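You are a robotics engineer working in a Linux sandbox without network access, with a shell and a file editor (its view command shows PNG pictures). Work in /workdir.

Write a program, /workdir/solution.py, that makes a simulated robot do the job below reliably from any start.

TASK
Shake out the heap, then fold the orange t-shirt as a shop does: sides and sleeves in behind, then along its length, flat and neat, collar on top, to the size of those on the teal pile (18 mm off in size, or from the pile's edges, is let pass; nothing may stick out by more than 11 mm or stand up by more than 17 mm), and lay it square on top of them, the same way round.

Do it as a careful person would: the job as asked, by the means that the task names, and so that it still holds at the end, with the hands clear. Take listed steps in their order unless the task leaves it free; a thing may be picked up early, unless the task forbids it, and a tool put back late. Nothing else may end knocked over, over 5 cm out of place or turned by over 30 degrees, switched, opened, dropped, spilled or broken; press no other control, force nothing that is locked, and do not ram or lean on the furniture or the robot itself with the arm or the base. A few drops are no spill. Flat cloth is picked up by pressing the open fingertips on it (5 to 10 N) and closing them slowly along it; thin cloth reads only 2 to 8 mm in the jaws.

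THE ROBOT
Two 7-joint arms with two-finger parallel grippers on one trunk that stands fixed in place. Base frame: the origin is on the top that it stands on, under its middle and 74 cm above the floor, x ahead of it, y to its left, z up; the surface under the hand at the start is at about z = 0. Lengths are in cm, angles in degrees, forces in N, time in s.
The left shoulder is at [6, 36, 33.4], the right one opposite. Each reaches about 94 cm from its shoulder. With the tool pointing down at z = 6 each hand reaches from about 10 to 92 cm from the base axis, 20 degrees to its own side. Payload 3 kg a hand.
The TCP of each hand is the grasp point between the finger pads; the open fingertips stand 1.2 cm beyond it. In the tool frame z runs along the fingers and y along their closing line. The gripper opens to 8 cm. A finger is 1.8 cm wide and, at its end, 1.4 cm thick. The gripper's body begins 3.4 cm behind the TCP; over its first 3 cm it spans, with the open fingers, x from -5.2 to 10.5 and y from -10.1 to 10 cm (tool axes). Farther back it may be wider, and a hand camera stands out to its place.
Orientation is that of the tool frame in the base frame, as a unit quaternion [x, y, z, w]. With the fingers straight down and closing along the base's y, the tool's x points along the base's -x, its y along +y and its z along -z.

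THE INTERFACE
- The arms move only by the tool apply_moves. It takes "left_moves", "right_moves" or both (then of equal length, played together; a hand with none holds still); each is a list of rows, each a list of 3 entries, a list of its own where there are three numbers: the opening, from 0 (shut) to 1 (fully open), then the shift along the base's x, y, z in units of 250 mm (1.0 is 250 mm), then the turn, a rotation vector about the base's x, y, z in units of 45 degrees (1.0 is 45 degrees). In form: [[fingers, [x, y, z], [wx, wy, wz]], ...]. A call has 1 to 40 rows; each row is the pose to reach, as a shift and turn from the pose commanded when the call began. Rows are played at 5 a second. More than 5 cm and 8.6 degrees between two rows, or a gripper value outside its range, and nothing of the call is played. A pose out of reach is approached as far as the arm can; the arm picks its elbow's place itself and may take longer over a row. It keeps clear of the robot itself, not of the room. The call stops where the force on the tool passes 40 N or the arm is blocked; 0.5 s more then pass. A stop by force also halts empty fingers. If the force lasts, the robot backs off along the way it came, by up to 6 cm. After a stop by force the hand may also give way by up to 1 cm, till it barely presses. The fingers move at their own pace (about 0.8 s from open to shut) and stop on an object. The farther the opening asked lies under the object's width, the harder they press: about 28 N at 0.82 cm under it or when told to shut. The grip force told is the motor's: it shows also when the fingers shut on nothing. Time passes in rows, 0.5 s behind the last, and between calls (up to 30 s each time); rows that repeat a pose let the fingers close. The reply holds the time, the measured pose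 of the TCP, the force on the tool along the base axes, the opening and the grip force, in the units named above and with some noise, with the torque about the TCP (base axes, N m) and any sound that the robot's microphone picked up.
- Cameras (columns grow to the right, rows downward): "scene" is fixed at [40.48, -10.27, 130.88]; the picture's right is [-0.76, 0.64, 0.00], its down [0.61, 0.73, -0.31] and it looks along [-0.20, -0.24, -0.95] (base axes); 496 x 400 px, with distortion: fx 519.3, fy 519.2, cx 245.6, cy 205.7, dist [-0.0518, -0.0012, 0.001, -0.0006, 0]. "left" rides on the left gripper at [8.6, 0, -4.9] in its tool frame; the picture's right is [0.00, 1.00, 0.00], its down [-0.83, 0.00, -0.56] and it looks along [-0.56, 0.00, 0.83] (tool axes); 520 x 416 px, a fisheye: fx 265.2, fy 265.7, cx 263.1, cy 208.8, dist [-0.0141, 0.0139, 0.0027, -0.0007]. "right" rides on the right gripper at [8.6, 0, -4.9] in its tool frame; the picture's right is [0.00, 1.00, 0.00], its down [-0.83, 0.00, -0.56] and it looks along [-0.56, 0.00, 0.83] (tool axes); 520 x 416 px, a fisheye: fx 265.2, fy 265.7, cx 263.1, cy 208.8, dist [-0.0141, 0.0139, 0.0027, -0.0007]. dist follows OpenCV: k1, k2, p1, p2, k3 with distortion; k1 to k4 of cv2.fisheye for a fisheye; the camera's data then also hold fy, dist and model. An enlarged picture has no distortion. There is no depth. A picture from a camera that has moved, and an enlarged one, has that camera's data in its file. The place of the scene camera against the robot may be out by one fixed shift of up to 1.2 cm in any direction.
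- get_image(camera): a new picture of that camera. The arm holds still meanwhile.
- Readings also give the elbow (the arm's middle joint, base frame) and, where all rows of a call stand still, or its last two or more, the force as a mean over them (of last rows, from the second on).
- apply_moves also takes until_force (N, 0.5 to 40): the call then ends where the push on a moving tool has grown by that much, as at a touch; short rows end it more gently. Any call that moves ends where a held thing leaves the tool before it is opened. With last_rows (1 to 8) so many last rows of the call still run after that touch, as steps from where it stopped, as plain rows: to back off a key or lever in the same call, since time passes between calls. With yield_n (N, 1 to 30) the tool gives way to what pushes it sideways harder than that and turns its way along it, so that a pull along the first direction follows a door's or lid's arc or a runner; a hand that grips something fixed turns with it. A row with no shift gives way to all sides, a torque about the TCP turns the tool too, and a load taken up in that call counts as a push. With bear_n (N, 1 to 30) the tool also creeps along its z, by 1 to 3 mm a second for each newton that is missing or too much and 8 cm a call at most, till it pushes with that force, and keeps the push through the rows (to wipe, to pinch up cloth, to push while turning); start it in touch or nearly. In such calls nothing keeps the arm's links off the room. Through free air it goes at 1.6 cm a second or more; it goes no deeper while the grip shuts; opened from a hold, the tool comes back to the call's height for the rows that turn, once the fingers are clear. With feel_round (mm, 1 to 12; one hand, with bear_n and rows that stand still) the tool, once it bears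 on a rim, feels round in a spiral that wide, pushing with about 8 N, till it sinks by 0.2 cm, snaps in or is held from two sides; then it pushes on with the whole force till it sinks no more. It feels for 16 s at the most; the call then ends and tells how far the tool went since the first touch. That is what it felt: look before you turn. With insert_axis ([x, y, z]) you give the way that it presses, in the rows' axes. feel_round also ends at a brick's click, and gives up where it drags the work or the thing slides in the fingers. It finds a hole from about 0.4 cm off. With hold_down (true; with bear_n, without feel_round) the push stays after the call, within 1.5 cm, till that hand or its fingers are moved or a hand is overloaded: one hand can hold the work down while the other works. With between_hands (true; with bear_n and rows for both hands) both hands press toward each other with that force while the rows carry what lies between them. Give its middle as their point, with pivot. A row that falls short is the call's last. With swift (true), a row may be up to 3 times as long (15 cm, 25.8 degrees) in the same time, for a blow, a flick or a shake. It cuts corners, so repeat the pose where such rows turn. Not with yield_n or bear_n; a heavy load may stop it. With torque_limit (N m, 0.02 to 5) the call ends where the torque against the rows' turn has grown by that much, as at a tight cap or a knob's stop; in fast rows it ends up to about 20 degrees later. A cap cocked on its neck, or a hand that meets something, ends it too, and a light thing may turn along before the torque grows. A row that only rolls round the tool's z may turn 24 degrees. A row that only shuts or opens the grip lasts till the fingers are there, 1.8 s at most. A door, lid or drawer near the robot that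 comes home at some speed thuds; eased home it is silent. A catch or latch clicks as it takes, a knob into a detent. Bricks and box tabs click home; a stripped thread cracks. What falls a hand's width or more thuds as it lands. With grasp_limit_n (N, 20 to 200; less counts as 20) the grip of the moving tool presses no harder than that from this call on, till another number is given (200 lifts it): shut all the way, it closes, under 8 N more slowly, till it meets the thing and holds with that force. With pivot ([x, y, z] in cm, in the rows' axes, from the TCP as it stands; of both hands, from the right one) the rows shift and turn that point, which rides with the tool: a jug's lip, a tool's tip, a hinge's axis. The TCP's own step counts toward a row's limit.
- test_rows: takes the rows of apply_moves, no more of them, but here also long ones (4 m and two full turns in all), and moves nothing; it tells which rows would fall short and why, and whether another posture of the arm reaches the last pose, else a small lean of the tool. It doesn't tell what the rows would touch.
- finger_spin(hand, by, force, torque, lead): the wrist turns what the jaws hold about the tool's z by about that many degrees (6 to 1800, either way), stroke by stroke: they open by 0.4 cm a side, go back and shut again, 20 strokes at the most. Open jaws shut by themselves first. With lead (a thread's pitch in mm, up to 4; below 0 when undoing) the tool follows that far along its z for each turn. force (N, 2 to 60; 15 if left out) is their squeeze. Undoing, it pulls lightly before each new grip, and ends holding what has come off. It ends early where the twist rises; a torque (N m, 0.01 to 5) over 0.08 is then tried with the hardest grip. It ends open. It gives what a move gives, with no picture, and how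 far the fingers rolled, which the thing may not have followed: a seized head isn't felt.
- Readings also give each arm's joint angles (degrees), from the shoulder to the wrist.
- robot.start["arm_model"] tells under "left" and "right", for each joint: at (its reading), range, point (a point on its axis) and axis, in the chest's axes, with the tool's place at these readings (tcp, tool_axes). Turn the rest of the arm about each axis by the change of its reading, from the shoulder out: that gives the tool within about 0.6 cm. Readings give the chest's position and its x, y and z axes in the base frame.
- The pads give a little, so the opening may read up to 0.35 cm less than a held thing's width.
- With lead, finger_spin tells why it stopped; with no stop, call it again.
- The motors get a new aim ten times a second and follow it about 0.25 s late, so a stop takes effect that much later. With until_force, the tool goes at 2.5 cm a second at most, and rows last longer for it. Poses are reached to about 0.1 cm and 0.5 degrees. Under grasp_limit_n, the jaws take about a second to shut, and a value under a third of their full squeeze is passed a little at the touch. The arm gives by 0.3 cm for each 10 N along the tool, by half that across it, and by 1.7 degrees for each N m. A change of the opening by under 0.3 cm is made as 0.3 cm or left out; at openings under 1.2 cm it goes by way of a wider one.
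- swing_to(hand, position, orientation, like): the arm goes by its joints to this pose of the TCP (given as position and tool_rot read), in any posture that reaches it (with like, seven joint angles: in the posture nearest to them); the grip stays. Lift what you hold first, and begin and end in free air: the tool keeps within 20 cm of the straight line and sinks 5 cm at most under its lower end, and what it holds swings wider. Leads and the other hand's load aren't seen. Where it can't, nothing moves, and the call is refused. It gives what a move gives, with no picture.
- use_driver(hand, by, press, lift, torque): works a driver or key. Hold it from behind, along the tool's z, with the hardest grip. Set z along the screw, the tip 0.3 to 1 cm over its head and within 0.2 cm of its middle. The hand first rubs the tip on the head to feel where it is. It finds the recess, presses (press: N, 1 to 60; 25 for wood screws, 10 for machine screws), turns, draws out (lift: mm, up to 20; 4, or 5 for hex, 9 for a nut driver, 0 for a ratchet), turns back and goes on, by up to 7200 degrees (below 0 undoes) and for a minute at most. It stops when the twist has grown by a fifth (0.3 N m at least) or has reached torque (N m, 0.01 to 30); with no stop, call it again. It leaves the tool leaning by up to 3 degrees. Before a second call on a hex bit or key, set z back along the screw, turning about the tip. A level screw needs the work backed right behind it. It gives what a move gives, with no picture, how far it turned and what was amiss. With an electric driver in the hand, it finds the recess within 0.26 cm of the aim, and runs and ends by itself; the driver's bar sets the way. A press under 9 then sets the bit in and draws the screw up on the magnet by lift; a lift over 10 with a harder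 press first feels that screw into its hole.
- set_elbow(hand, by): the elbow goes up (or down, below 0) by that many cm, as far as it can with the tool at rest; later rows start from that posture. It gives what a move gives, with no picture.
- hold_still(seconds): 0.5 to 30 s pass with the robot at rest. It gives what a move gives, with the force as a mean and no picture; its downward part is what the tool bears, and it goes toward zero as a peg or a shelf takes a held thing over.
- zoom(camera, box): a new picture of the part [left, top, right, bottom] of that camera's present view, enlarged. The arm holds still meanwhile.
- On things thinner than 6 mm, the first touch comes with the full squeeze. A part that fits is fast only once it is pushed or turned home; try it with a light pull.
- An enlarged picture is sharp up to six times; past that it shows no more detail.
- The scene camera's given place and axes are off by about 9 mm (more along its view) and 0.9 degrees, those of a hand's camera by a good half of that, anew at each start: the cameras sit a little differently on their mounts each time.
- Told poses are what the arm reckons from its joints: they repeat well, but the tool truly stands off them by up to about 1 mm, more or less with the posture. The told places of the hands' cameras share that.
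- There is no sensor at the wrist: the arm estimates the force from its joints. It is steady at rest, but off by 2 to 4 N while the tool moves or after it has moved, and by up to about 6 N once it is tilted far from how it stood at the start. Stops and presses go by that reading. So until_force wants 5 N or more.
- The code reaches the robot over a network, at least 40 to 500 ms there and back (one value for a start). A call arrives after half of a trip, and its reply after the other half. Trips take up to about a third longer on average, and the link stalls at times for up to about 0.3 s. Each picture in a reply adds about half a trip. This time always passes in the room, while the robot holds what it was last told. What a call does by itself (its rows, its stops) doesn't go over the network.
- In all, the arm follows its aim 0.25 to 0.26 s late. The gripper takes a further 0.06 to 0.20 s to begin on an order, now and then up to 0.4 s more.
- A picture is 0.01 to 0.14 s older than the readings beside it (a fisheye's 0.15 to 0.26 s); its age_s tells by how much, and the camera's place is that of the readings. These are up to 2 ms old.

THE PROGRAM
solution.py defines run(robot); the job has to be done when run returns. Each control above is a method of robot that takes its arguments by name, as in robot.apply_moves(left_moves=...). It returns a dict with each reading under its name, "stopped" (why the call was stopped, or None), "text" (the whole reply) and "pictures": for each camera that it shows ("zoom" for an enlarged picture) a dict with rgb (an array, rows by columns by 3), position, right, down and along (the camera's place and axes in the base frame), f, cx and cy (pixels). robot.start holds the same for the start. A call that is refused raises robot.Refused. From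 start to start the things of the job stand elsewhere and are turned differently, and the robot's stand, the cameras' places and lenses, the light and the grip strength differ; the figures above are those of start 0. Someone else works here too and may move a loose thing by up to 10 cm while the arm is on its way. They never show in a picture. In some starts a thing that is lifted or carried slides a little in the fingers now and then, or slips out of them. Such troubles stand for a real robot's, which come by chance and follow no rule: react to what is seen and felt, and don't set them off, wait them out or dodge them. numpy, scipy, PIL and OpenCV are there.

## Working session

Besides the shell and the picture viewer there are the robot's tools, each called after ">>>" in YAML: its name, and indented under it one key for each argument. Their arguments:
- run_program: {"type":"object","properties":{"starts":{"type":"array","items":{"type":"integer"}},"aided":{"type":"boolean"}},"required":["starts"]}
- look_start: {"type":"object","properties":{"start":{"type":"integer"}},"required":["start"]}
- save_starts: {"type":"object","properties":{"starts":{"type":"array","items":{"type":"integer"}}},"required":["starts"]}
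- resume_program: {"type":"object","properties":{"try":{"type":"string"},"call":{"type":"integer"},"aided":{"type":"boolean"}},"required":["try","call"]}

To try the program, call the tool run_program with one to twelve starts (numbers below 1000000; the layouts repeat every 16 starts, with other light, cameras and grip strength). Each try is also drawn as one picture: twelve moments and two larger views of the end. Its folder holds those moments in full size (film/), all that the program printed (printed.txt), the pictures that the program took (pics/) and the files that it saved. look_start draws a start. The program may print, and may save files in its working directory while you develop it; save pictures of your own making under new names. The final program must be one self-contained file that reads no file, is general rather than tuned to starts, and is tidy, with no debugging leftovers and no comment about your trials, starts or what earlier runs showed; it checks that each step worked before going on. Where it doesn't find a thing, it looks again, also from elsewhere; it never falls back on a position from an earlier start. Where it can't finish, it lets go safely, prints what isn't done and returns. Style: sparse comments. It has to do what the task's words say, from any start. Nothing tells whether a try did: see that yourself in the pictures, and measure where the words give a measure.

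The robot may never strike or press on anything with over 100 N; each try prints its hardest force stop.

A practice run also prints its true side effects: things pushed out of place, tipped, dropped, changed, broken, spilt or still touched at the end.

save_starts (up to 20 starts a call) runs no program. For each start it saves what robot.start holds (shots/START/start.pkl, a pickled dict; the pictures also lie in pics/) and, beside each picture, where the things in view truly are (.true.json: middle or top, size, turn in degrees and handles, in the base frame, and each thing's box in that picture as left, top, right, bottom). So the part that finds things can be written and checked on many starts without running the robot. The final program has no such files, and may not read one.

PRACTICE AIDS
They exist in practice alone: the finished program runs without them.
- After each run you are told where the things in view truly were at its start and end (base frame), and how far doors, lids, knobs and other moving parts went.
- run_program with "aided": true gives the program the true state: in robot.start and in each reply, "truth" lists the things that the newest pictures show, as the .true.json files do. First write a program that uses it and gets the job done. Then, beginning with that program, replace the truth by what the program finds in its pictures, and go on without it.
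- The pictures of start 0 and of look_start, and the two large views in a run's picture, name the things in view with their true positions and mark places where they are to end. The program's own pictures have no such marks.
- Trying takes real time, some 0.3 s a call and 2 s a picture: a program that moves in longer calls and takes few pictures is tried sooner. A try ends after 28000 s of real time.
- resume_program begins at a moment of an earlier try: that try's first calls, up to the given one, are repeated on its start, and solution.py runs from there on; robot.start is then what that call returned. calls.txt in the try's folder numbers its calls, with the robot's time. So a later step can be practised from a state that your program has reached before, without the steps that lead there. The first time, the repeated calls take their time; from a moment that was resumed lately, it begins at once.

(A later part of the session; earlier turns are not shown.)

```bash
cd /workdir/dev; cat job.py
```

```text
class Setback(Exception):
    pass


def wrapped(hand, xy, yaw):
    """The same yaw, counted from the middle of the wrist's range, and how far from that middle it is."""
    middle = heading(np.asarray(xy)[:2] - SHOULDER[hand][:2]) - 45 * SIDE[hand]
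    off = (yaw - middle + 180) % 360 - 180
    return middle + off, abs(off)


def clear_of_bases(pos, rot):
    body = pos + np.array([[0, 7.5, -6], [0, -7.5, -6], [8, 0, -6], [0, 0, -20]]) @ np.swapaxes(rot.as_matrix(), -1, -2)
    return np.all([np.linalg.norm((body - base)[..., :2], axis=-1).min(-1) > 15 for base in SHOULDER.values()], 0)


def pinch_aim(hand, xy, yaw, lean=0, also=(), swivel=20):
    """The (yaw, lean) nearest to the wanted one with which the hand reaches xy, or None; `swivel` degrees of yaw weigh as 6 of lean."""
    change, leans = [a.ravel() for a in np.meshgrid(np.arange(-90, 270, 10.0), np.arange(-16, 31, 2.0))]
    yaws, off = wrapped(hand, xy, yaw + change)
    rot = Rot.from_euler("ZY", np.c_[yaws, leans], degrees=True) * DOWN
    fine = off < 152
    for p in (xy, *also):
        gap = wrist_gap(hand, at(p, 1.6), rot)
        fine &= (gap > WRIST_NEAR + 2) & (gap < WRIST_FAR - 0.5) & clear_of_bases(at(p, 1.6), rot)
    cost = np.abs((change + 90) % 180 - 90) / swivel + np.abs(leans - lean) / 6 + 2.0 * (change > 90)
    if fine.any():
        k = np.argmin(np.where(fine, cost, np.inf))
        return yaws[k], leans[k]


def snap(view, xy, margin, front):
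    """The point nearest to xy that lies `margin` inside the shirt's outline and well on the table."""
    inside = ndimage.distance_transform_edt(~view.table) * RES
    pts = view.xy[view.shirt & (np.abs(inside - margin) < 0.15) & (view.xy[..., 0] < front - 2.8)]
    return pts[np.argmin(np.linalg.norm(pts - xy, axis=1))]


def edge_line(pts, down, sign, skip=(7, 3)):
    """A side edge as a point and a direction; sign picks the side."""
    v, u = pts @ down, pts @ across(down) * sign
    bins = np.arange(v.min() + skip[0], v.max() - skip[1], 1.0)
    far = np.array([u[np.abs(v - b) < 0.5].max() for b in bins])
    slope, offset = stats.siegelslopes(far, bins)
    point = down * bins.mean() + across(down) * sign * (offset + slope * bins.mean() + RES / 2)
    return point, unit(down + across(down) * sign * slope)


def ends(pts, point, down):
    """Where a line through the shirt enters and leaves it."""
    v = ((pts - point) @ down)[np.abs((pts - point) @ across(down)) < 0.6]
    if not len(v):
        raise Setback("the shirt's outline is not as expected")
    return point + down * v.min(), point + down * v.max()


def peak(pts, near, direction, radius):
    """The farthest point in a direction among those near a place."""
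    pts = pts[np.linalg.norm(pts - near, axis=1) < radius]
    if not len(pts):
        raise Setback("the shirt's outline is not as expected")
    return pts[pts @ direction > (pts @ direction).max() - 0.25].mean(0)


class Strip:
    """The shirt with both sides folded in, measured along its middle."""

    def __init__(self, view, down, skip=(6, 3)):
        self.pts = view.xy[view.shirt]
        self.edges = [edge_line(self.pts, down, s, skip) for s in (1, -1)]
        self.down = unit(self.edges[0][1] + self.edges[1][1])
        self.side = across(self.down)
        v = self.pts @ self.down
        self.top, self.bottom = v.min(), v.max()
        self.neck = np.percentile(v, 0.3) - 0.3

    def edge(self, k, v):
        point, along = self.edges[k]
        return point + along * (v - point @ self.down) / (along @ self.down)

    def middle(self, v):
        return (self.edge(0, v) + self.edge(1, v)) / 2

    def width(self, v):
        return (self.edge(0, v) - self.edge(1, v)) @ self.side

    def end(self, v, u, k):
        return ends(self.pts, self.middle(v) + u * self.side, self.down)[k]


LOOK = ([44, 33, 48], (0, 22), 1)
PARK = {"left": ([42, 52, 45], (-45, 0), 1), "right": ([38, -38, 38], (45, 0), 1)}
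POSTURE = {"left": [4, -17, 0, 113, 1, 106, 4], "right": [-4, -44, 0, 151, 0, 73, -49]}
FACING = {"left": -90, "right": 90}
LEFTWARD = np.array([0, 1.0])


class Job:
    def __init__(self, robot):
        self.robot, self.arms, self.wood, self.pinched = robot, Arms(robot), {}, {}
        self.mount = {h: np.zeros(3) for h in HANDS}
        self.truth = None

    def go(self, **ways):
        if not self.arms.go(**ways):
            raise Setback(self.arms.last["stopped"] or "a place was out of reach")

    def picture(self, hand):
        reply = self.robot.get_image(camera=hand)
        self.truth = truth(reply) or self.truth
        pic = self.placed(hand, reply["pictures"][hand])
        if hand not in self.wood:
            self.wood[hand] = wood_hue(pic)
        return pic

    def placed(self, hand, pic):
        return dict(pic, position=pic["position"] + self.arms.rot[hand].apply(self.mount[hand]))

    def zoom(self, pic, xy, half, z=0.5):
        uv = project(pic, np.array([[xy[0] + a, xy[1] + b, z] for a in (-half, half) for b in (-half, half)]))
        h, w = pic["rgb"].shape[:2]
        lo, hi = np.maximum(uv.min(0), 0), np.minimum(uv.max(0), [w - 1, h - 1])
        return self.placed("left", self.robot.zoom(camera="left", box=[int(v) for v in (*lo, *hi)])["pictures"]["zoom"])

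    def calibrate(self):
        """Find each hand camera's true place from where it shows the fingers."""
        todo = list(HANDS)
        for shift in (0, 9, -9):
            self.go(**{h: [([38, {"left": 33, "right": -66}[h] + shift, 24], (0, 40), 0.6), (), ()] for h in todo})
            for h in list(todo):
                reply = self.robot.get_image(camera=h)
                error = mount_error(reply["pictures"][h], np.array(self.arms.last[h + "_position"]), self.arms.rot[h], self.arms.last[h + "_opening"])
                log("mount", h, None if error is None else error * 10)
                if error is not None:
                    self.mount[h] = error
                    todo.remove(h)
            if not todo:
                return

    def view(self, *hands, z=0.4):
        self.shots = [(self.picture(h), self.wood[h]) for h in hands]
        return View(self.shots, z)

    def look(self, z=0.4):
        arms = self.arms
        near = {h: [([36, arms.pos[h][1], max(arms.pos[h][2], 26)],)] for h in HANDS if arms.pos[h][0] < 32}
        if near:
            arms.go(**near)
        arms.go(left=[LOOK, ()], right=[PARK["right"], ()])
        for h, pose in (("left", LOOK), ("right", PARK["right"])):
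            if np.abs(np.array(arms.last[h + "_joint angles"]) - POSTURE[h]).max() > 28:
                log("posture", h, arms.last[h + "_joint angles"])
                arms.swing(h, *pose[:2], POSTURE[h])
        view = self.view("left", z=z)
        if not view.shirt.any() or view.xy[view.shirt][:, 1].min() < self.pile_left - 5:
            view = self.look_wide()
        return view

    def look_wide(self):
        self.go(left=[LOOK, ()], right=[([36, -45, 35], (0, 20), 1), ()])
        return self.view("left", "right")

    def holds(self, hand):
        return self.arms.grip[hand] == 0 and self.arms.last[hand + "_opening"] > 0.12

    def take(self, opening=0.5, top=0.4, above=12, force=7, **spots):
        """Pinch the cloth at each hand's (xy, aim)."""
        arms = self.arms
        if any(aim is None for _, aim in spots.values()):
            raise Setback("the cloth lies out of reach")
        for attempt in range(3):
            self.go(**{h: [(at(xy, top + above), aim, opening), (at(xy, top + 4),), (at(xy, top + 1.7),)] for h, (xy, aim) in spots.items()})
            arms.pinch(list(spots), force)
            say(arms.last, "pinch %.2f %d" % (opening, force))
            self.pinched.update({h: (xy, across(toward(aim[0])) * opening * 4) for h, (xy, aim) in spots.items()})
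            spots = {h: s for h, s in spots.items() if not self.holds(h)}
            if not spots:
                return
            opening, above = min(1, opening + 0.15), 4
            self.go(**{h: [(arms.pos[h] + [0, 0, 3],), (None, None, opening)] for h in spots})
        raise Setback("the cloth would not come between the fingers")

    def lift(self, *hands, by=5):
        arms = self.arms
        self.go(**{h: [(arms.pos[h] + [0, 0, by],), ()] for h in hands})
        arms.sync(hands)
        say(arms.last, "lifted")
        if not all(self.holds(h) for h in hands):
            raise Setback("the cloth slipped from the fingers")

    def span(self):
        """The length of cloth left between the two pinches."""
        (a, gather_a), (b, gather_b) = self.pinched["left"], self.pinched["right"]
        return np.linalg.norm(a - b) - abs(gather_a @ unit(a - b)) - abs(gather_b @ unit(a - b))

    def tighten(self, most):
        """Move the left hand outward until the resting right hand feels the cloth pull; gives the span that just keeps it taut."""
        arms = self.arms
        rest, pulls = arms.last["right_force"][1], []
        for _ in range(int(most / 2)):
            if not arms.play({"left": [(arms.pos["left"] + [0, 2, 0], arms.rot["left"], 0)] * 4}):
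                raise Setback("the cloth slipped from the fingers")
            pull = arms.last["right_force"][1] - rest
            pulls.append(pull)
            if pull > 1.5:
                break
        span = np.linalg.norm(arms.pos["left"] - arms.pos["right"])
        log("taut", span, np.array(pulls))
        return span - max(pull - V["pull"], 0) / 1.6

    def release(self, *hands, opening=0.35, away=(0, 0, 11)):
        arms = self.arms
        arms.play({h: [(arms.pos[h], arms.rot[h], opening)] for h in hands})
        self.go(**{h: [(arms.pos[h] + [0, 0, 3], None, opening), (arms.pos[h] + [0, 0, 3] + away,)] for h in hands})

    def put_down(self):
        """Lay down whatever the hands still hold and take them clear."""
        arms = self.arms
        arms.sync()
        say(arms.last, "put down", True)
        held = [h for h in HANDS if self.holds(h) and arms.pos[h][2] > 9]
        free = [h for h in HANDS if h not in held]
        if free:
            arms.play({h: [(arms.pos[h] + [0, 0, 1], arms.rot[h], max(0.5, arms.grip[h]))] for h in free})
            arms.go(**{h: [(at(arms.pos[h], max(arms.pos[h][2], 22)),)] for h in free})
            arms.go(**{h: [PARK[h]] for h in free})
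        if held:
            y = {"right": max(self.pile_left + 11, 20), "left": 52 if len(held) > 1 else 40}
            arms.go(**{h: [(at(arms.pos[h], 55),), ([46, y[h], 55], (FACING[h], 0)), ([46, y[h], 25],), ([29, y[h], 4],)] for h in held})
            self.release(*held)

    def shake(self, *hands, depth=9):
        arms = self.arms
        if not arms.play({h: [(arms.pos[h] - [0, 0, depth * s], arms.rot[h], 0) for s in (1, 0, 1, 0, 0)] for h in hands}, swift=True):
            raise Setback("the shake was cut short")

    def survey(self):
        self.calibrate()
        view = self.look_wide()
        self.front = np.percentile([view.xy[column, j, 0].max() for j, column in enumerate(view.table.T) if column.any()], 50)
        self.pile_outline()
        log("front", self.front, "pile left", self.pile_left)
        return view

    def hang_length(self, watcher):
        pic, pos = self.picture(watcher), self.arms.pos[OTHER[watcher]]
        side = at(across(unit((pos - pic["position"])[:2])), 0)
        S, Z = np.meshgrid(np.arange(-25, 25, RES), np.arange(0, pos[2], RES))
        P = at(pos, 0) + S[..., None] * side + Z[..., None] * np.array([0, 0, 1])
        seen = biggest(ndimage.binary_opening(sample(pic, orange(pic, self.wood[watcher]), P) > 0.15, iterations=2))
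        if not seen.any():
            raise Setback("nothing hangs from the hand")
        return pos[2] - Z[seen].min()

    def grip_at(self, hand, xy, yaw, lean=0):
        """A hand's (xy, aim) if it can pinch there well clear of the pile, else None."""
        aim = pinch_aim(hand, xy, yaw, lean)
        if aim and np.linalg.norm(self.pile - xy, axis=1).min() > 6.5:
            return xy, aim

    def sharp_corner(self, view):
        """The most pointed corner of the outline that a hand can pinch upright."""
        cover = ndimage.gaussian_filter(view.shirt.astype(float), 1.5 / RES)
        rim = view.shirt & ndimage.binary_dilation(view.table, iterations=3) & (view.xy[..., 0] < self.front - 2)
        rim &= ~ndimage.binary_erosion(view.shirt)
        pts, found = view.xy[view.shirt], []
        for tip, blunt in sorted(zip(view.xy[rim], cover[rim]), key=lambda c: c[1])[:400:4]:
            d = unit(tip - pts[np.linalg.norm(pts - tip, axis=1) < 4].mean(0))
            hand = "right" if tip[1] < 27 else "left"
            grip = self.grip_at(hand, tip - 1.5 * d, heading(d), 10)
            if grip:
                awkward = abs(grip[1][1] - 10) + abs((grip[1][0] - heading(d) + 180) % 360 - 180) / 10
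                found.append((blunt + 0.003 * awkward + 0.1 * (hand == "left"), hand, grip))
        if not found:
            raise Setback("no corner of the shirt is in reach")
        return min(found, key=lambda f: f[0])[1:]

    def known_grip(self, view, lie, hand, point, margin, turn=-90):
        """A grip on a point of the cut, if that lies bare and in reach."""
        xy = snap(view, lie.place(point), margin, self.front)
        if np.linalg.norm(xy - lie.place(point)) < 3.5:
            return self.grip_at(hand, xy, heading(lie.place(point + np.array([0, 0.1])) - lie.place(point)) + turn)

    def next_move(self, view, lie):
        """Choose how to take up a shirt whose lie is known: by one side, across from corner to corner, or by one corner."""
        shoulder, cuff, corner = np.array([14, 5.8]), np.array([25.5, 12.2]), np.array([16, 46.8])
        for top, opposite in ((shoulder, 1), (shoulder, -1), (cuff, -1)):
            for s in (-1, 1):
                a, b = top * [s, 1], corner * [s * opposite, 1]
                if not (lie.bare(a) and abs(lie.depth(lie.unfolded(a))) > 4 and (lie.bare(b) or opposite == 1 and abs(lie.depth(lie.unfolded(b))) < 5)):
                    continue
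                right, left = self.known_grip(view, lie, "right", a, 1.9), self.known_grip(view, lie, "left", b, 1.4, 170)
                if right and left and left[0][1] > right[0][1] + 12:
                    log("two hands", a, b, right, left)
                    return (self.lay_open, right, left) if opposite == 1 else (self.lay_across, right, left)
        for hand, point in (("right", shoulder), ("left", corner)):
            for s in (1, -1):
                grip = lie.bare(point * [s, 1]) and self.known_grip(view, lie, hand, point * [s, 1], 1.6)
                if grip:
                    return self.spread, hand, grip

    def spread(self, hand, grip):
        """Shake the shirt from one hand, pinch its lowest tip with the other and lay it down between the two."""
        other, s, (xy, aim) = OTHER[hand], SIDE[hand], grip
        log("spread from", hand, xy, aim)
        self.go(**{other: [PARK[other]], hand: [(at(xy, 22), aim)]})
< truncated lines 309-451 >
...)
        inward = across(along)
        edge = ends(pts, seam[np.argmax(seam[:, 0] < self.front - 2)], inward)[0]
        hem = snap(view, self.far_corner(view, lie), 1.4, self.front)
        log("sleeve", edge, lie.cut(edge), lie.depth(edge), "hem", hem, lie.cut(hem), lie.depth(hem))
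        aim = pinch_aim("left", hem, heading(-down))
        if V["seam_edge"]:
            self.go(right=[(at(edge, 12), (heading(along), 0), 0.5)], left=[(at(hem, 12), aim, 0.5)])
            self.take_edges({"right": (edge, inward, heading(along))}, V["seam_bite"] + 0.6, V["hem_rolls"], gap=0.6)
            self.take(above=6, left=(hem, aim))
        else:
            self.take((V["seam_bite"] + 0.4) / 8, right=(edge + inward * (V["seam_bite"] / 2 - 0.2), (heading(along), 0)), left=(hem, aim))

        def way(xy, width, gather, arc, yaw, turn):
            flap = lie.depth(xy) - width
            fold, r = xy - flap * out, flap - gather
            while np.linalg.norm(fold - r * out - SHOULDER["left"][:2]) < 20.5:
                r -= 0.2
            return [(at(fold + k * (flap if k > 0 else r) * out, z), (yaw + turn * share, 0)) for (k, z), share in zip(arc, V["shares"])]

        turn = 2 * (heading(down) - heading(along)) * V["seam_turn"]
        self.go(step=V["outer_step"], turn=8.4, right=way(edge + inward * V["seam_bite"] - V["seam_shift"] * down, 2 * HALF_TOP, V["gather"], V["arc"], heading(along), turn),
                left=way(hem, 2 * HALF_HEM, V["hem_gather"], V["hem_arc"], aim[0], V["hem_turn"]))
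        say(self.arms.last, "outer")
        if V["peek"]:
            self.picture("right")
        self.release(*HANDS, opening=0.55, away=[2, -3, 4])
        return self.look(0.9)

    def stereo(self, xy, half, z):
        """Two close pictures from a little apart."""
        pics = []
        for shift in (0, 8):
            self.go(left=[(self.arms.pos["left"] + [0, shift, 0],), (), ()])
            pics.append(self.zoom(self.picture("left"), xy, half, z))
        return pics

    def pile_outline(self):
        view = View(self.shots, 3.6)
        pts = view.xy[view.pile].astype(np.float32)
        self.pile, self.pile_left = pts[::7], pts[:, 1].max()
        return cv2.minAreaRect(pts)

    def find_pile(self):
        """The pile's middle, and the direction from its collar to its fold."""
        centre, size, angle = self.pile_outline()
        along = toward(angle + 90 * (size[1] > size[0]))
        close = self.zoom(self.shots[0][0], centre, 16, 4)
        scores = [neckline(close, centre - 11.5 * d, d, 4) for d in (along, -along)]
        along *= np.sign(scores[0] - scores[1])
        log("pile", np.array(centre), np.array(size), heading(along) + 90, np.array(scores) * 10)
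        return np.array(centre), along

    def take_edges(self, spots, opening, rolls, lean=0, gap=0.3):
        """Hold an edge down with one finger and push it up with the other, which skims the table; a spot is (edge, inward, yaw)."""
        arms = self.arms

        def pose(h, width, roll):
            edge, inward, yaw = spots[h]
            s = np.sign(across(toward(yaw)) @ inward)
            rot = tool(yaw, lean, s * roll)
            pad, heel = rot.apply([0, s * width / 2, TIP]), rot.apply([[x, -s * (width / 2 + 1.4), TIP] for x in (-0.9, 0.9)])
            return at(edge + inward * (opening - gap) - pad[:2], -heel[:, 2].min() - 0.05), (yaw, lean, s * roll)

        first = {h: pose(h, opening, rolls[0]) for h in spots}
        self.go(**{h: [(p + [0, 0, 3], aim, opening / 8), (p + [0, 0, 1],), (p,), ()] for h, (p, aim) in first.items()})
        say(arms.last, "down")
        steps = list(zip(np.linspace(opening, 2, 5), np.linspace(*rolls, 5)))[1:]
        rows = {h: [(pose(h, w, r)[0], tool(*pose(h, w, r)[1]), w / 8) for w, r in steps] for h in spots}
        for h in spots:
            rows[h] += [(rows[h][-1][0] + at(0.3 * spots[h][1], 0.05), rows[h][-1][1], 0)] * 3
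            arms.aim[h] = np.array(pose(h, *steps[-1])[1])
        if not arms.play(rows):
            arms.play({h: [(arms.pos[h], arms.rot[h], 0)] * 2 for h in spots})
        say(arms.last, "edge")

    def take_shoulders(self, s):
        """Gives the hands' middle, half their span, and how far down the shirt they hold it."""
        arms = self.arms
        v = s.top + 3
        u = s.width(v) / 2 - V["inset_u"]
        inner = u
        while np.linalg.norm(s.middle(v) + inner * s.side - SHOULDER["left"][:2]) < 20.5:
            inner -= 0.2
        edges = {"right": s.end(v, inner, 0), "left": s.end(v, -u, 0)}
        yaw = heading(-s.side)
        yaws = {"left": yaw - 180, "right": yaw}
        arms.swing("left", [50, 33, 18], (-180, -12), [-81, 20, 84, 138, -23, 55, -159])
        arms.swing("right", [30, 8, 20], (0, -12), [12, 15, 51, 128, -35, 42, 87])
        self.go(left=[(at(edges["left"] + [4, 2], 13), (yaw - 180, -12), 0.5)], right=[(at(edges["right"] - [0, 3], 12), (yaw, -12), 0.5)])
        bite = dict.fromkeys(HANDS, V["shoulder_open"] - 0.3)
        if V["shoulder_open"] < 5.5:
            self.take_edges({h: (edges[h], s.down, yaws[h]) for h in HANDS}, V["shoulder_open"], V["shoulder_rolls"], -12)
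            self.go(**{h: [(arms.pos[h] + [0, 0, 2.5],), ()] for h in HANDS})
            say(arms.last, "up")
        missed = [h for h in HANDS if not self.holds(h)]
        if missed:
            self.take(0.7, 0.7, 4, 10, **{h: (edges[h] + 3 * s.down, (yaws[h], -12)) for h in missed})
            self.lift(*missed, by=2.5)
            bite.update(dict.fromkeys(missed, 5.8))
        self.picture("left"), self.picture("right")
        held = {h: edges[h] + bite[h] * s.down for h in HANDS}
        log("shoulders", edges, u, inner, bite)
        return {h: np.array([(held[h] - s.middle(v)) @ s.side, held[h] @ s.down - s.neck]) for h in HANDS}

    def hem_half(self, down):
        """The middle of the hem and the direction of the part that lies on the table, each side seen by its own hand."""
        views = {h: self.view(h, z=0.5) for h in HANDS}
        for _ in range(2):
            edges, hem = [], []
            for h, view in views.items():
                pts = view.xy[view.shirt]
                pts = pts[pts @ down > (pts @ down).max() - 14]
                edges.append(edge_line(pts, down, -SIDE[h], (0.5, 3)))
                hem.append(ends(pts, edges[-1][0] + 2.5 * SIDE[h] * across(down), edges[-1][1])[1] @ down)
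            corners = [p + d * (np.mean(hem) - p @ down) / (d @ down) for p, d in edges]
            down = unit(edges[0][1] + edges[1][1])
        log("hem", np.array(corners), np.array(hem), [round(heading(e[1]), 1) for e in edges], np.linalg.norm(corners[0] - corners[1]))
        return np.mean(corners, 0), down

    def fold_length(self, view):
        """Draw the shoulders toward the pile, then lay them over onto the hem."""
        s = Strip(view, LEFTWARD)
        log("strip", s.width(s.top + 4), s.width(s.bottom - 2), "length", s.bottom - s.top, "heading", heading(s.down), "ends", s.middle(s.top), s.middle(s.bottom))
        if V["stereo"]:
            self.stereo(s.middle(s.top + 24), 26, 1)
        held = self.take_shoulders(s)
        depth = np.mean([v for _, v in held.values()])
        log("held", held)

        def ways(*poses):
            """A pose is where the middle of the line between the neck points would lie, the height, and the way that the shirt runs."""
            return {h: [(at(xy + u * across(down) + sense * (v - depth) * down, z), (heading(down) - 180 - 90 * SIDE[h], -12))
                        for xy, z, down, sense in poses] for h, (u, v) in held.items()}

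        y = max(self.pile_left + 23, 28)
        down = toward(97)
        hem = np.array([35.3, y])
        start = s.middle(s.neck + depth)
        self.go(step=2.5, **ways((start + [4, 0], 13, s.down, 1), ([41.5, max(y - 12, start[1])], 25, toward(105), 1), (hem - down * (50 - depth - 10.5), 22, down, 1),
                                 (hem - down * (50 - depth - 10.5), 22, down, 0), *[(hem - down * 22, 20, down, 0)] * 3))
        hem, down = self.hem_half(down)
        end = hem + (V["over"] - depth) * down
        self.go(step=2, **ways((end - 17 * down, 18, down, 0), *[(end - 8 * down, 11, down, -1)] * 3))
        hem, down = self.hem_half(down)
        end = hem + (V["over"] - depth) * down
        self.go(step=2, **ways((end - 1.5 * down, 4.6, down, -1), (end, 3.4, down, -1)))
        say(self.arms.last, "folded", True)
        arms = self.arms
        self.go(**{h: [(None, None, 0.35)] for h in HANDS})
        self.go(left=[(arms.pos["left"] + [0, 0, 5],), (arms.pos["left"] + [5, 0, 12],)], right=[(arms.pos["right"] + [0, 0, 5],), (arms.pos["right"] + [1, -14, 12],)])
        self.go(left=[([50, 36, 30], (-130, 0))], right=[([36, -20, 30], (30, 0))])
        return down

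    def side_edge(self, hand, point, down):
        """Where the folded shirt's side lies beneath a hand that hovers over it."""
        view = self.view(hand, z=0.7)
        outward = -SIDE[hand] * across(down)
        pts = view.xy[view.shirt & ndimage.binary_dilation(view.table, iterations=2)] - point
        v, u = pts @ down, pts @ outward
        near = [(b, u[k].max()) for b in np.arange(-5, 3.1, 0.5) if (k := (np.abs(v - b) < 0.25) & (np.abs(u) < 2.5)).any()]
        if len(near) < 5:
            raise Setback("the folded shirt is not where it was")
        slope, offset = stats.siegelslopes(*np.array(near).T[::-1])
        log("side", hand, offset, slope, len(near))
        return point + outward * (offset + RES / 2)

    def sides(self, half, *poses):
        """Ways for hands that hold the sides; a pose is (middle, height, heading from right to left hand, share of the lean for laying)."""
        lean, roll = {"left": 10, "right": -13}, {"left": V["roll_left"], "right": V["roll_right"]}

        def way(h, xy, z, yaw, share):
            r = 40 if h == "left" else 18
            r += (roll[h] - r) * share
            return at(xy + SIDE[h] * (half + TIP * np.sin(np.radians(r))) * toward(yaw), z), (yaw - 90 * SIDE[h], lean[h] * share, -r)
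        return {h: [way(h, *pose) for pose in poses] for h in HANDS}

    def take_sides(self, s):
        """Pinch both halves of the folded shirt at its two sides; gives the middle between the fingertips, half their span and its heading."""
        arms = self.arms
        v = s.fold + V["hang"]
        yaw = heading(-s.side)
        edge = {"right": s.edge(0, v), "left": s.edge(1, v)}
        self.go(left=[(at(edge["left"] + [6, 6], 26), (yaw - 90, 0, -10), 0.5)], right=[([34, -4, 28], (yaw + 90, 0, -10), 0.5)])
        tips = {}
        for h in HANDS:
            inward, aim = SIDE[h] * s.side, (yaw - 90 * SIDE[h], 0, -12)
            for opening in V["side_open"]:
                self.go(**{h: [(at(edge[h] - inward, 11), aim, 0.5)] * int(arms.pos[h][2] > 11) + [(at(edge[h], 7), aim, 0.5), (), ()]})
                edge[h] = self.side_edge(h, edge[h], s.down)
                self.take_edges({h: (edge[h], inward, aim[0])}, opening, (12 * 3.8 / opening, 18))
                tips[h] = (arms.pos[h] + arms.rot[h].apply([0, 0, TIP]))[:2]
                self.go(**{h: [(arms.pos[h] + [0, 0, 2],), ()]})
                say(arms.last, "up")
                if V["peek"]:
                    self.picture(h)
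                if arms.last[h + "_opening"] > V["both"]:
                    break
                self.go(step=1.5, **{h: [(arms.pos[h] - at(1.2 * inward, 1.3),), (None, None, 0.4), (arms.pos[h] + at(-2 * inward, 1),)]})
            else:
                raise Setback("the fingers would not take both halves")
            if h == "left":
                self.go(left=[(at(tips[h], 5.2), (aim[0], 0, -40))])
        return (edge["left"] + edge["right"]) / 2, np.linalg.norm(tips["left"] - tips["right"]) / 2 + V["spread"], yaw

    def stack(self, down):
        """Carry the folded shirt by its sides and lay it on the pile, fold first."""
        arms = self.arms
        pile = self.pile.mean(0)
        arms.swing("left", [42, pile[1] + 12, 46], (0, 22), [-35, -17, 0, 113, 1, 106, 4])
        self.go(left=[(None, None, 1), ()])
        view = self.view("left", z=1.4)
        centre, along = self.find_pile()
        s = Strip(view, down, (2.5, 6))
        s.fold = np.median([s.end(s.top + 3, u, 0) @ s.down for u in np.linspace(-9, 9, 7)])
        log("bundle", s.width(s.top + 2), s.width(s.top + 17), s.bottom - s.fold, heading(s.down), s.middle(s.fold))
        if V["stereo"]:
            self.stereo(s.middle(s.top + 12), 16, 1)
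        start, half, first = self.take_sides(s)
        last, top, hang = heading(along) + 90, 4.1, V["hang"]
        clear, over, end = start - 14 * s.down, centre + along * (12.1 + V["land"]), centre + along * (12.1 - hang + V["fold_loss"])
        carry = [(start, 5.5, first, 0), (start - 2 * s.down, 10, first, 0), (start - 9 * s.down, 19, first, 0), (clear, 26, first, 0)]
        carry += [(clear + (over - clear) * t, 26, first + (last - first) * t, 0.4 * t) for t in (0.25, 0.5, 0.75, 1, 1, 1)]
        self.go(step=2.5, turn=6, near=16, **self.sides(half, *carry))
        say(arms.last, "over", True)
        if arms.last["right_elbow"][2] < 57:
            arms.last = self.robot.set_elbow(hand="right", by=25)
            say(arms.last, "elbow", True)
        self.picture("left"), self.picture("right")
        if not all(self.holds(h) for h in HANDS):
            raise Setback("the shirt slipped from the fingers")
        self.go(step=1.8, near=16, **self.sides(half, (over, top + hang + 1.5, last, 0.5), (end + along * 4.5, top + 8.5, last, 0.9), (end + along * 0.5, top + 5, last, 1), (end, top + V["drop"], last, 1)))
        say(arms.last, "stacked", True)
        self.picture("left")
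        side = at(across(along), 0)
        arms.go(step=1, near=16, **{h: [(arms.pos[h] + SIDE[h] * side * 0.6, None, 0.35), (arms.pos[h] + SIDE[h] * side * 1.5 + [0, 0, 1],), (arms.pos[h] + SIDE[h] * side * 1.5 + [0, 0, 3],)] for h in HANDS})
        self.go(near=16, **{h: [(arms.pos[h] + [9, 2 * SIDE[h], 12],)] for h in HANDS})
        self.go(left=[([45, 10, 35], (-10, 10))], right=[([40, -45, 35], (110, 0))])
        self.go(left=[(at(centre + [8, -4], 40), (0, 25), 1), ()], right=[([34, -56, 40], (60, 0)), ()])
        self.stereo(centre, 17, 5)


HALF_TOP, HALF_HEM = 10.5, 10.3
V = dict(pull=2.0, hem_open=(4.3, 4.8, 5.3), hem_bite=3.5, hem_rolls=(4.5, 5.5), hem_both=0.32, flip_top=10.4, flip_hem=4.8, seam_u=25, seam_edge=0, seam_bite=2.2, seam_shift=0.0, seam_turn=1, shares=(0.15, 0.5, 0.85, 1), hem_turn=0, peek=0, outer_step=2.5, gather=2.2,
         arc=((0.65, 6), (0.1, 9.5), (-0.55, 9), (-1, 7.5)), hem_gather=3, hem_arc=((0.5, 4.4), (0, 6.1), (-0.6, 4.5), (-1, 3.2)), drop=2.8, drag=14, inset_u=2.6, shoulder_open=3.8, shoulder_rolls=(4.5, 5.5), over=5.0,
         roll_left=40, roll_right=6, hang=16.3, side_open=(3.9, 4.6, 5.2), both=0.5, spread=0.0, land=0.0, fold_loss=1.0, stereo=1, limit=230)
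```

```bash
cd /workdir/dev; cat dbg.py main.py dry.py res.py build.sh smoke.py mk.py
```

```text
import pickle, time
T0 = time.time()
LOG = open("log.txt", "w")
def log(*a):
    print(*[np.round(x, 1).tolist() if isinstance(x, np.ndarray) else round(float(x), 2) if isinstance(x, (float, np.floating)) else x for x in a], file=LOG, flush=True)
def say(r, tag="", loud=False):
    extra = [l for l in r["text"].split("\n") if not l.startswith(("left_", "right_", "time_s", "chest", "left joints", "right joints"))]
    log(tag, "real %.0f sim %.1f" % (time.time() - T0, r["time_s"]), "L", np.array(r["left_position"]), r["left_opening"], np.array(r["left_force"]), "R", np.array(r["right_position"]), r["right_opening"], np.array(r["right_force"]), (r["stopped"] or "")[:70])
    if tag == "SHORT": log("    text", " | ".join(l for l in extra if "reach" in l or "stop" in l)[:400])
    if loud: log("    joints", r["left_joint angles"], r["right_joint angles"])
def truth(r, show=True):
    for t in r.get("truth", []) if not isinstance(r.get("truth"), dict) else r["truth"].get("things", []):
        if "orange" in t["name"]:
            c = np.array(t["own_corners"] + [t["neck"]])
            if show: log("   truth", c, "open", t["lies_open"], "top", t["top_z"])
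            return t
PILE_AT = [(32.2,-9.6),(32.4,-6.4),(28.8,-6.2),(33.7,-15.7),(31.5,-8.3),(32,-5.3),(32.5,-4.5),(33.7,-8.3),(29.1,-6.9),(27.8,-6.1),(29.6,-9.3),(30.3,-5.4),(31,-14.9),(32.9,-14.5),(35.1,-14.7),(32.2,-14.9)]
def layout(robot):
    T = robot.start.get("truth", [])
    T = T.get("things", []) if isinstance(T, dict) else T
    c = max([t["centre"] for t in T if "teal" in t["name"]] or [[0, 0, 0]], key=lambda c: c[2])
    return int(np.argmin(np.linalg.norm(np.array(PILE_AT) - c[:2], axis=1)))


def variants(k):
    V.update(seam_turn=(1.0, 1.15, 1.3)[k % 3], seam_shift=(0, 1)[k // 3 % 2])


def run(robot):
    k, V0 = layout(robot), dict(V)
    variants(k)
    log("layout", k, "V", {a: b for a, b in V.items() if V0[a] != b})
    job = Job(robot)
    try:
        view = job.fold_outer(*job.open_out(job.survey()))
        job.stack(job.fold_length(view))
    except Setback as e:
        print("setback", e)
        log("SETBACK", e)
        for h in HANDS:
            job.picture(h)
    except Exception:
        import traceback
        print("CRASH")
        log(traceback.format_exc())


def pretend(job):
    import types
    xy = plane(BOX, RES)[..., :2]
    def lie(q): return Lie(q).outside(xy.reshape(-1, 2)).reshape(xy.shape[:2]) < 0
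    def rect(x0, x1, y0, y1): return (xy[..., 0] > x0) & (xy[..., 0] < x1) & (xy[..., 1] > y0) & (xy[..., 1] < y1)
    L = Lie([25, 33, 130, 1, 0]); a, b = L.unfolded([[27.3, 11.5], [-16.6, 47.4]]); n = across(unit(b - a)); n *= np.sign(n @ (L.origin - a))
    def stage(k):
        y = getattr(job, "pile_left", 0) + 4.5; yh = max(y + 18, 28)
        return dict(survey=lambda: rect(28, 40, -75, -65), spread=lambda: rect(33, 43, 18, 33), diag=lambda: lie([25, 33, 130, 1, 0, heading(n), (a - L.q[:2]) @ n]), lay_open=lambda: lie([31.5, 36, 88, 1, 0]),
                    flip=lambda: lie([27.6, 36.5, 83, 1, 0, -7, -10.7]), fold_outer=lambda: lie([27.6, 36.5, 83, 1, 0, -7, -10.7]) & (Lie([27.6, 36.5, 83, 1, 0, -7, -10.7]).depth(xy) < 21),
                    shift_strip=lambda: rect(27.5, 48.5, y, y + 47), fold_length=lambda: rect(27.5, 48.5, yh - 20, yh + 4))[k]()
    cur = ["survey"]
    def wrap(name):
        f = getattr(job, name)
        def g(*a, **k):
            cur[0] = name; r = f(*a, **k)
            if name == "spread": cur[0] = "diag"
            return r
        g.__name__ = name
        setattr(job, name, g)
    for k in ("spread", "lay_open", "flip", "fold_outer", "fold_length"): wrap(k)
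    real = job.view
    def view(*h, z=0.4):
        if cur[0] == "survey" or z > 1.2:
            v = real(*h, z=z); job.kept = getattr(job, "kept", v); job.shots0 = getattr(job, "shots0", job.shots)
        else:
            v = types.SimpleNamespace(xy=xy, pile=job.kept.pile)
        top = (xy[..., 0] < 52.3) & (xy[..., 1] < 71) & (xy[..., 1] > -88)
        v.shirt = stage(cur[0]) & top; v.table = top & ~v.shirt & ~v.pile
        return v
    job.stereo = lambda *a: None
    job.hem_half = lambda down: (np.array([37.3, max(job.pile_left + 22.5, 28) + 0.0]), down)
    job.side_edge = lambda h, p, d: p
    V["both"] = V["hem_both"] = -1
    job.view = view; job.hang_length = lambda w: 53; job.face_up = lambda l: True
    job.holds = lambda h: job.arms.grip[h] == 0
    def pinch(hands, force): job.arms.play({h: [(job.arms.pos[h], job.arms.rot[h], 0)] for h in hands})
    job.arms.pinch = pinch
    t = job.tighten
    job.tighten = lambda most: t(most * 0.45)


def variants(k):
    pass


def run(robot):
    k = layout(robot)
    variants(k)
    log("layout", k, "V", V)
    job = Job(robot)
    pretend(job)
    try:
        view = job.fold_outer(*job.open_out(job.survey()))
        job.stack(job.fold_length(view))
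    except Setback as e:
        print("setback", e)
        log("SETBACK", e)
        for h in HANDS:
            job.picture(h)
    except Exception:
        import traceback
        print("CRASH")
        log(traceback.format_exc())


def run(robot):
    V.update(seam_bite=2.2, gather=1.0, seam_u=26, seam_turn=0.7, peek=0)
    job = Job(robot)
    job.front, job.pile_left = 52.4, 5.2
    job.mount = {h: np.array(v) for h, v in {'left': [-0.03, -0.05, 0.54], 'right': [-0.06999999999999999, 0.22000000000000003, -0.06]}.items()}
    for h in HANDS: log("mount", h, job.mount[h] * 10)
    log("front", job.front, "pile left", job.pile_left)
    log("V", ['seam_bite=2.2', 'gather=1.0', 'seam_u=26', 'seam_turn=0.7', 'peek=0'])
    steps = ["open", "half", "strip", "packet", "end"]
    todo = steps[steps.index("half"):steps.index("strip")]
    try:
        view = job.view("left", z=0.9 if "half" == "strip" else 0.4)
        job.pile = np.array([[30, -10.0], [30, job.pile_left]])
        if "strip" == "end":
            job.pile = np.array([PILE_AT[int("036_start4".split("start")[1]) % 16]])
        down = toward(97)
        if "open" in todo:
            job.flip(view, job.far_half(view))
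            view = job.look()
        if "open" in todo or "half" in todo:
            lie = job.half_folded(view)
        if "half" in todo:
            view = job.fold_outer(view, lie)
            if "strip" not in todo:
                s = Strip(view, LEFTWARD)
                log("strip", s.width(s.top + 4), s.width(s.bottom - 2), "length", s.bottom - s.top, "heading", heading(s.down), "ends", s.middle(s.top), s.middle(s.bottom))
                job.stereo(s.middle(s.top + 24), 26, 1)
        if "strip" in todo:
            down = job.fold_length(view)
        if "packet" in todo:
            job.stack(down)
    except Setback as e:
        print("setback", e)
        log("SETBACK", e)
        for h in HANDS:
            job.picture(h)
    except Exception:
        import traceback
        print("CRASH")
        log(traceback.format_exc())
#!/bin/bash
cd /workdir/dev; cat base.py shape.py dbg.py job.py ${1:-main.py} > ../solution.py; python -m pyflakes ../solution.py 2>/dev/null; python -m py_compile ../solution.py
import sys,os; sys.path.insert(0,'/workdir/dev'); os.makedirs('/tmp/w',exist_ok=True); os.chdir('/tmp/w')
import fake, numpy as np
ns={}; exec(open('/workdir/solution.py').read(),ns)
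ns['mount_error']=lambda *a: np.zeros(3)
for k in map(int,sys.argv[1:] or [0]):
    ns['layout']=lambda r:k; ns['LOG']=open('log.txt','w')
    r=fake.Fake(k); r.start['pictures']['right']=r.start['pictures']['left']=__import__('viz').loadpic('/workdir/runs/017_start0/pics/002_left.png'); ns['run'](r); print(k,'time',round(r.r['time_s']))
"""mk.py RUN FROM UNTIL [k=v ...]: builds solution.py that resumes at a look."""
import sys,re,os
run,frm,until=sys.argv[1:4]; L=open(f'/workdir/runs/{run}/log.txt').read().split('\n')
def nums(l): return [float(x) for x in re.findall(r'-?\d+\.?\d*',l)]
mount={h:[v/10 for v in nums([l for l in L if l.startswith(f'mount {h} [')][-1])] for h in('left','right')}
front,pl=nums([l for l in L if l.startswith('front')][0])[:2]
src=f'''

def run(robot):
    V.update({", ".join(sys.argv[4:])})
    job = Job(robot)
    job.front, job.pile_left = {front}, {pl}
    job.mount = {{h: np.array(v) for h, v in {mount}.items()}}
    for h in HANDS: log("mount", h, job.mount[h] * 10)
    log("front", job.front, "pile left", job.pile_left)
    log("V", {sys.argv[4:]!r})
    steps = ["open", "half", "strip", "packet", "end"]
    todo = steps[steps.index("{frm}"):steps.index("{until}")]
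    try:
        view = job.view("left", z=0.9 if "{frm}" == "strip" else 0.4)
        job.pile = np.array([[30, -10.0], [30, job.pile_left]])
        if "{until}" == "end":
            job.pile = np.array([PILE_AT[int("{run}".split("start")[1]) % 16]])
        down = toward(97)
        if "open" in todo:
            job.flip(view, job.far_half(view))
            view = job.look()
        if "open" in todo or "half" in todo:
            lie = job.half_folded(view)
        if "half" in todo:
            view = job.fold_outer(view, lie)
            if "strip" not in todo:
                s = Strip(view, LEFTWARD)
                log("strip", s.width(s.top + 4), s.width(s.bottom - 2), "length", s.bottom - s.top, "heading", heading(s.down), "ends", s.middle(s.top), s.middle(s.bottom))
                job.stereo(s.middle(s.top + 24), 26, 1)
        if "strip" in todo:
            down = job.fold_length(view)
        if "packet" in todo:
            job.stack(down)
    except Setback as e:
        print("setback", e)
        log("SETBACK", e)
        for h in HANDS:
            job.picture(h)
    except Exception:
        import traceback
        print("CRASH")
        log(traceback.format_exc())
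'''
open('/workdir/dev/res.py','w').write(src); os.system('/workdir/dev/build.sh res.py')
```

```bash
cd /workdir/dev; sed -n 305,455p job.py
```

```text
        """Shake the shirt from one hand, pinch its lowest tip with the other and lay it down between the two."""
        other, s, (xy, aim) = OTHER[hand], SIDE[hand], grip
        log("spread from", hand, xy, aim)
        self.go(**{other: [PARK[other]], hand: [(at(xy, 22), aim)]})
        self.take(**{hand: (xy, aim)})
        self.lift(hand)
        self.go(**{hand: [(at([max(xy[0], 38), xy[1]], 62), (FACING[hand] / 2, 0))]})
        self.go(**{hand: [([38, 25 + 5 * s, 66], (FACING[hand], 0))], other: [([40, 25 - 41 * s, 42], (FACING[other], -38), 1)]})
        self.shake(hand)
        self.robot.hold_still(seconds=0.8)
        length = self.hang_length(other)
        log("length", length)
        self.go(**{hand: [([38, 25 - 11 * s, length + 3],), ([38, 25 + 19 * s, max(length - 24, 12)],)]})
        self.go(**{other: [([38, 25 - 15 * s, 22], (FACING[other], 0), 0.6), ()]})
        view = self.view(other)
        pts = view.xy[view.shirt]
        score = pts @ [-0.35, -s]
        tip = pts[score > score.max() - 0.7].mean(0)
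        xy = tip + 1.8 * unit(pts[np.linalg.norm(pts - tip, axis=1) < 5].mean(0) - tip)
        log("tail", tip, xy)
        self.take(0.55, **{other: (xy, pinch_aim(other, xy, FACING[other]))})
        self.lay_diagonal(np.clip(length - 10, 32, 44), 20)

    def lay_across(self, right, left):
        self.take(right=right, left=left)
        self.lift(*HANDS)
        self.lay_diagonal(self.span() - 1, 14)

    def lay_diagonal(self, span, doubt):
        self.go(**{h: [([40, 27 + span * SIDE[h] / 2, 38], (FACING[h], 0))] for h in HANDS})
        self.lay_inward({h: (FACING[h], 0) for h in HANDS}, span, doubt, max(self.pile_left + 1.5, 11), 16.5, 22, 7)
        self.release(*HANDS, opening=0.5)

    def lay_inward(self, aims, span, doubt, y, x_right, x_left, shake):
        """Hang the shirt taut between both hands, shake it and draw it in over the table's edge."""
        def ways(*places):
            return {h: [([x + skew * SIDE[h] / 2, y + np.sqrt(span**2 - skew**2) * (h == "left"), z], aims[h]) for x, z, skew in places] for h in HANDS}

        log("span", span)
        self.go(**ways((44, 38, 0), *[(49, 45, 0)] * 4))
        span = self.tighten(doubt)
        self.go(**ways((49, 45, 0)))
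        self.shake(*HANDS, depth=shake)
        say(self.arms.last, "shaken")
        x_left = max(x_left, SHOULDER["left"][0] + np.sqrt(max(0, 25**2 - (y + span - SHOULDER["left"][1]) ** 2)))
        x, skew, out = (x_right + x_left) / 2, x_left - x_right, self.front + 7
        self.go(step=3.5, **ways((out, 45, 0), (out, V["drag"], 0), (out, V["drag"], 0), (x + 5, 6, skew), (x, 3, skew)))
        say(self.arms.last, "laid", True)

    def collar_y(self):
        return max(self.pile_left + 5, 13.5)

    def lay_open(self, right, left):
        """Hold the shirt by one side and lay it out flat, collar to the right."""
        self.take(right=right, left=left)
        self.lift(*HANDS)
        turn = 90 - heading(left[0] - right[0])
        aims = {"right": (np.clip(right[1][0] + turn, -20, 110), 0), "left": (np.clip(left[1][0] + 30, -90, 100), 0)}
        self.lay_inward(aims, self.span() - 1, 12, self.collar_y() + 6, 19.5, 17.5, 11)
        self.release(*HANDS)

    def far_half(self, view):
        """The lie of the shirt, judged by the part that was drawn in last."""
        within = (view.xy[..., 0] > 26) & (view.xy[..., 0] < self.front - 0.3)
        lie = fit_lie(view, False, within, [[x, view.xy[view.shirt][:, 1].mean(), a, 1, 0] for x in (25, 29, 33, 37) for a in (80, 90)])
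        log("far half", lie.q, "miss", lie.miss)
        return lie

    def face_up(self, lie):
        score = neckline(self.zoom(self.shots[0][0], lie.place([0, 3]), 10), lie.place([0, 0]), lie.down, 0.5)
        log("FACE", score, "true", self.truth and self.truth["own_corners"][3][0] > self.truth["own_corners"][2][0])
        return score > 0.65

    def far_corner(self, view, lie):
        return peak(view.xy[view.shirt], lie.place(HEM * [-1, 1]), lie.down - lie.side, 7)

    def flip(self, view, lie):
        """Lift the shirt by the far fold line and lay it face down with that side folded in."""
        pts = view.xy[view.shirt]
        corner = self.far_corner(view, lie)
        a, b = lie.place([-V["flip_top"], 2.5]), corner + V["flip_hem"] * lie.side
        log("corner", corner, lie.cut(corner))
        down = unit(b - a)
        top, hem = ends(pts, a, down)
        top = top + 2.0 * down
        aims = {"right": pinch_aim("right", top, heading(down)), "left": (heading(down) - 90, 0)}
        log("flip grips", top, hem, aims)
        self.go(right=[(at(top, 12.4), aims["right"], 0.5)], left=[(at(hem, 12.4), aims["left"], 0.5)])
        for opening in V["hem_open"]:
            self.take_edges({"left": (hem, -down, aims["left"][0])}, opening, V["hem_rolls"], gap=opening - V["hem_bite"])
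            if self.arms.last["left_opening"] > V["hem_both"]:
                break
            self.release("left", opening=0.5, away=(0, 1, 0))
        else:
            raise Setback("the fingers would not take both layers of the hem")
        self.pinched["left"] = hem - V["hem_bite"] * down, np.zeros(2)
        self.take(above=6, right=(top, aims["right"]))
        self.lift(*HANDS)
        aims = {h: (aims[h][0] + 83 - heading(down), 0) for h in HANDS}
        self.lay_inward(aims, self.span() - 1, 8, self.collar_y() + 3.5, 16.5, 21.5, 5)
        self.release(*HANDS)

    def half_folded(self, view):
        y = view.xy[view.shirt][:, 1].mean()
        lie = fit_lie(view, True, view.xy[..., 0] < self.front - 0.3, [[x, y, a, 1, 0, -7, 18 - x] for x in (26, 29, 32) for a in (76, 83, 90)])
        log("half folded", lie.q, "miss", lie.miss, "fold at", lie.depth(lie.unfolded([[0, 2], [0, 47]])))
        return lie

    def open_out(self, view):
        """Work the shirt until it lies flat and face down, collar to the right, with the near side folded in."""
        done = None
        for attempt in range(9):
            if self.arms.last["time_s"] > V["limit"]:
                break
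            move = None
            if done == self.flip:
                lie = self.half_folded(view)
                if lie.miss < 0.07:
                    return view, lie
            if done in (self.flip, self.lay_open):
                lie = self.far_half(view)
                if lie.miss < 0.085 and done == self.lay_open and self.face_up(lie):
                    move = self.flip, view, lie
                elif lie.miss < 0.17:
                    grips = self.known_grip(view, lie, "right", np.array([-14, 5.8]), 1.9), self.grip_at("left", snap(view, self.far_corner(view, lie), 1.3, self.front), -90)
                    move = all(grips) and (self.lay_open, *grips)
            if not move and view.shirt.sum() * RES**2 > 550:
                lie = fit_lie(view, True)
                log("lie", lie.q, "miss", lie.miss)
                move = lie.miss < 0.125 and self.next_move(view, lie)
            done, *how = move or (self.spread, *self.sharp_corner(view))
            log("MOVE", done.__name__, self.arms.last["time_s"])
            try:
                done(*how)
            except Setback as e:
                log("setback", e)
                self.put_down()
                done = None
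            view = self.look()
        raise Setback("the shirt would not lie flat")

    def fold_outer(self, view, lie):
        out = lie.fold[0]
        down = across(out)
        pts = view.xy[view.shirt]
        seam = lie.place([[-u, 4.5 + 0.62 * (u - 16)] for u in np.arange(V["seam_u"], 17, -0.25)])
        along = unit(seam[0] - seam[-1])
        inward = across(along)
        edge = ends(pts, seam[np.argmax(seam[:, 0] < self.front - 2)], inward)[0]
        hem = snap(view, self.far_corner(view, lie), 1.4, self.front)
        log("sleeve", edge, lie.cut(edge), lie.depth(edge), "hem", hem, lie.cut(hem), lie.depth(hem))
```

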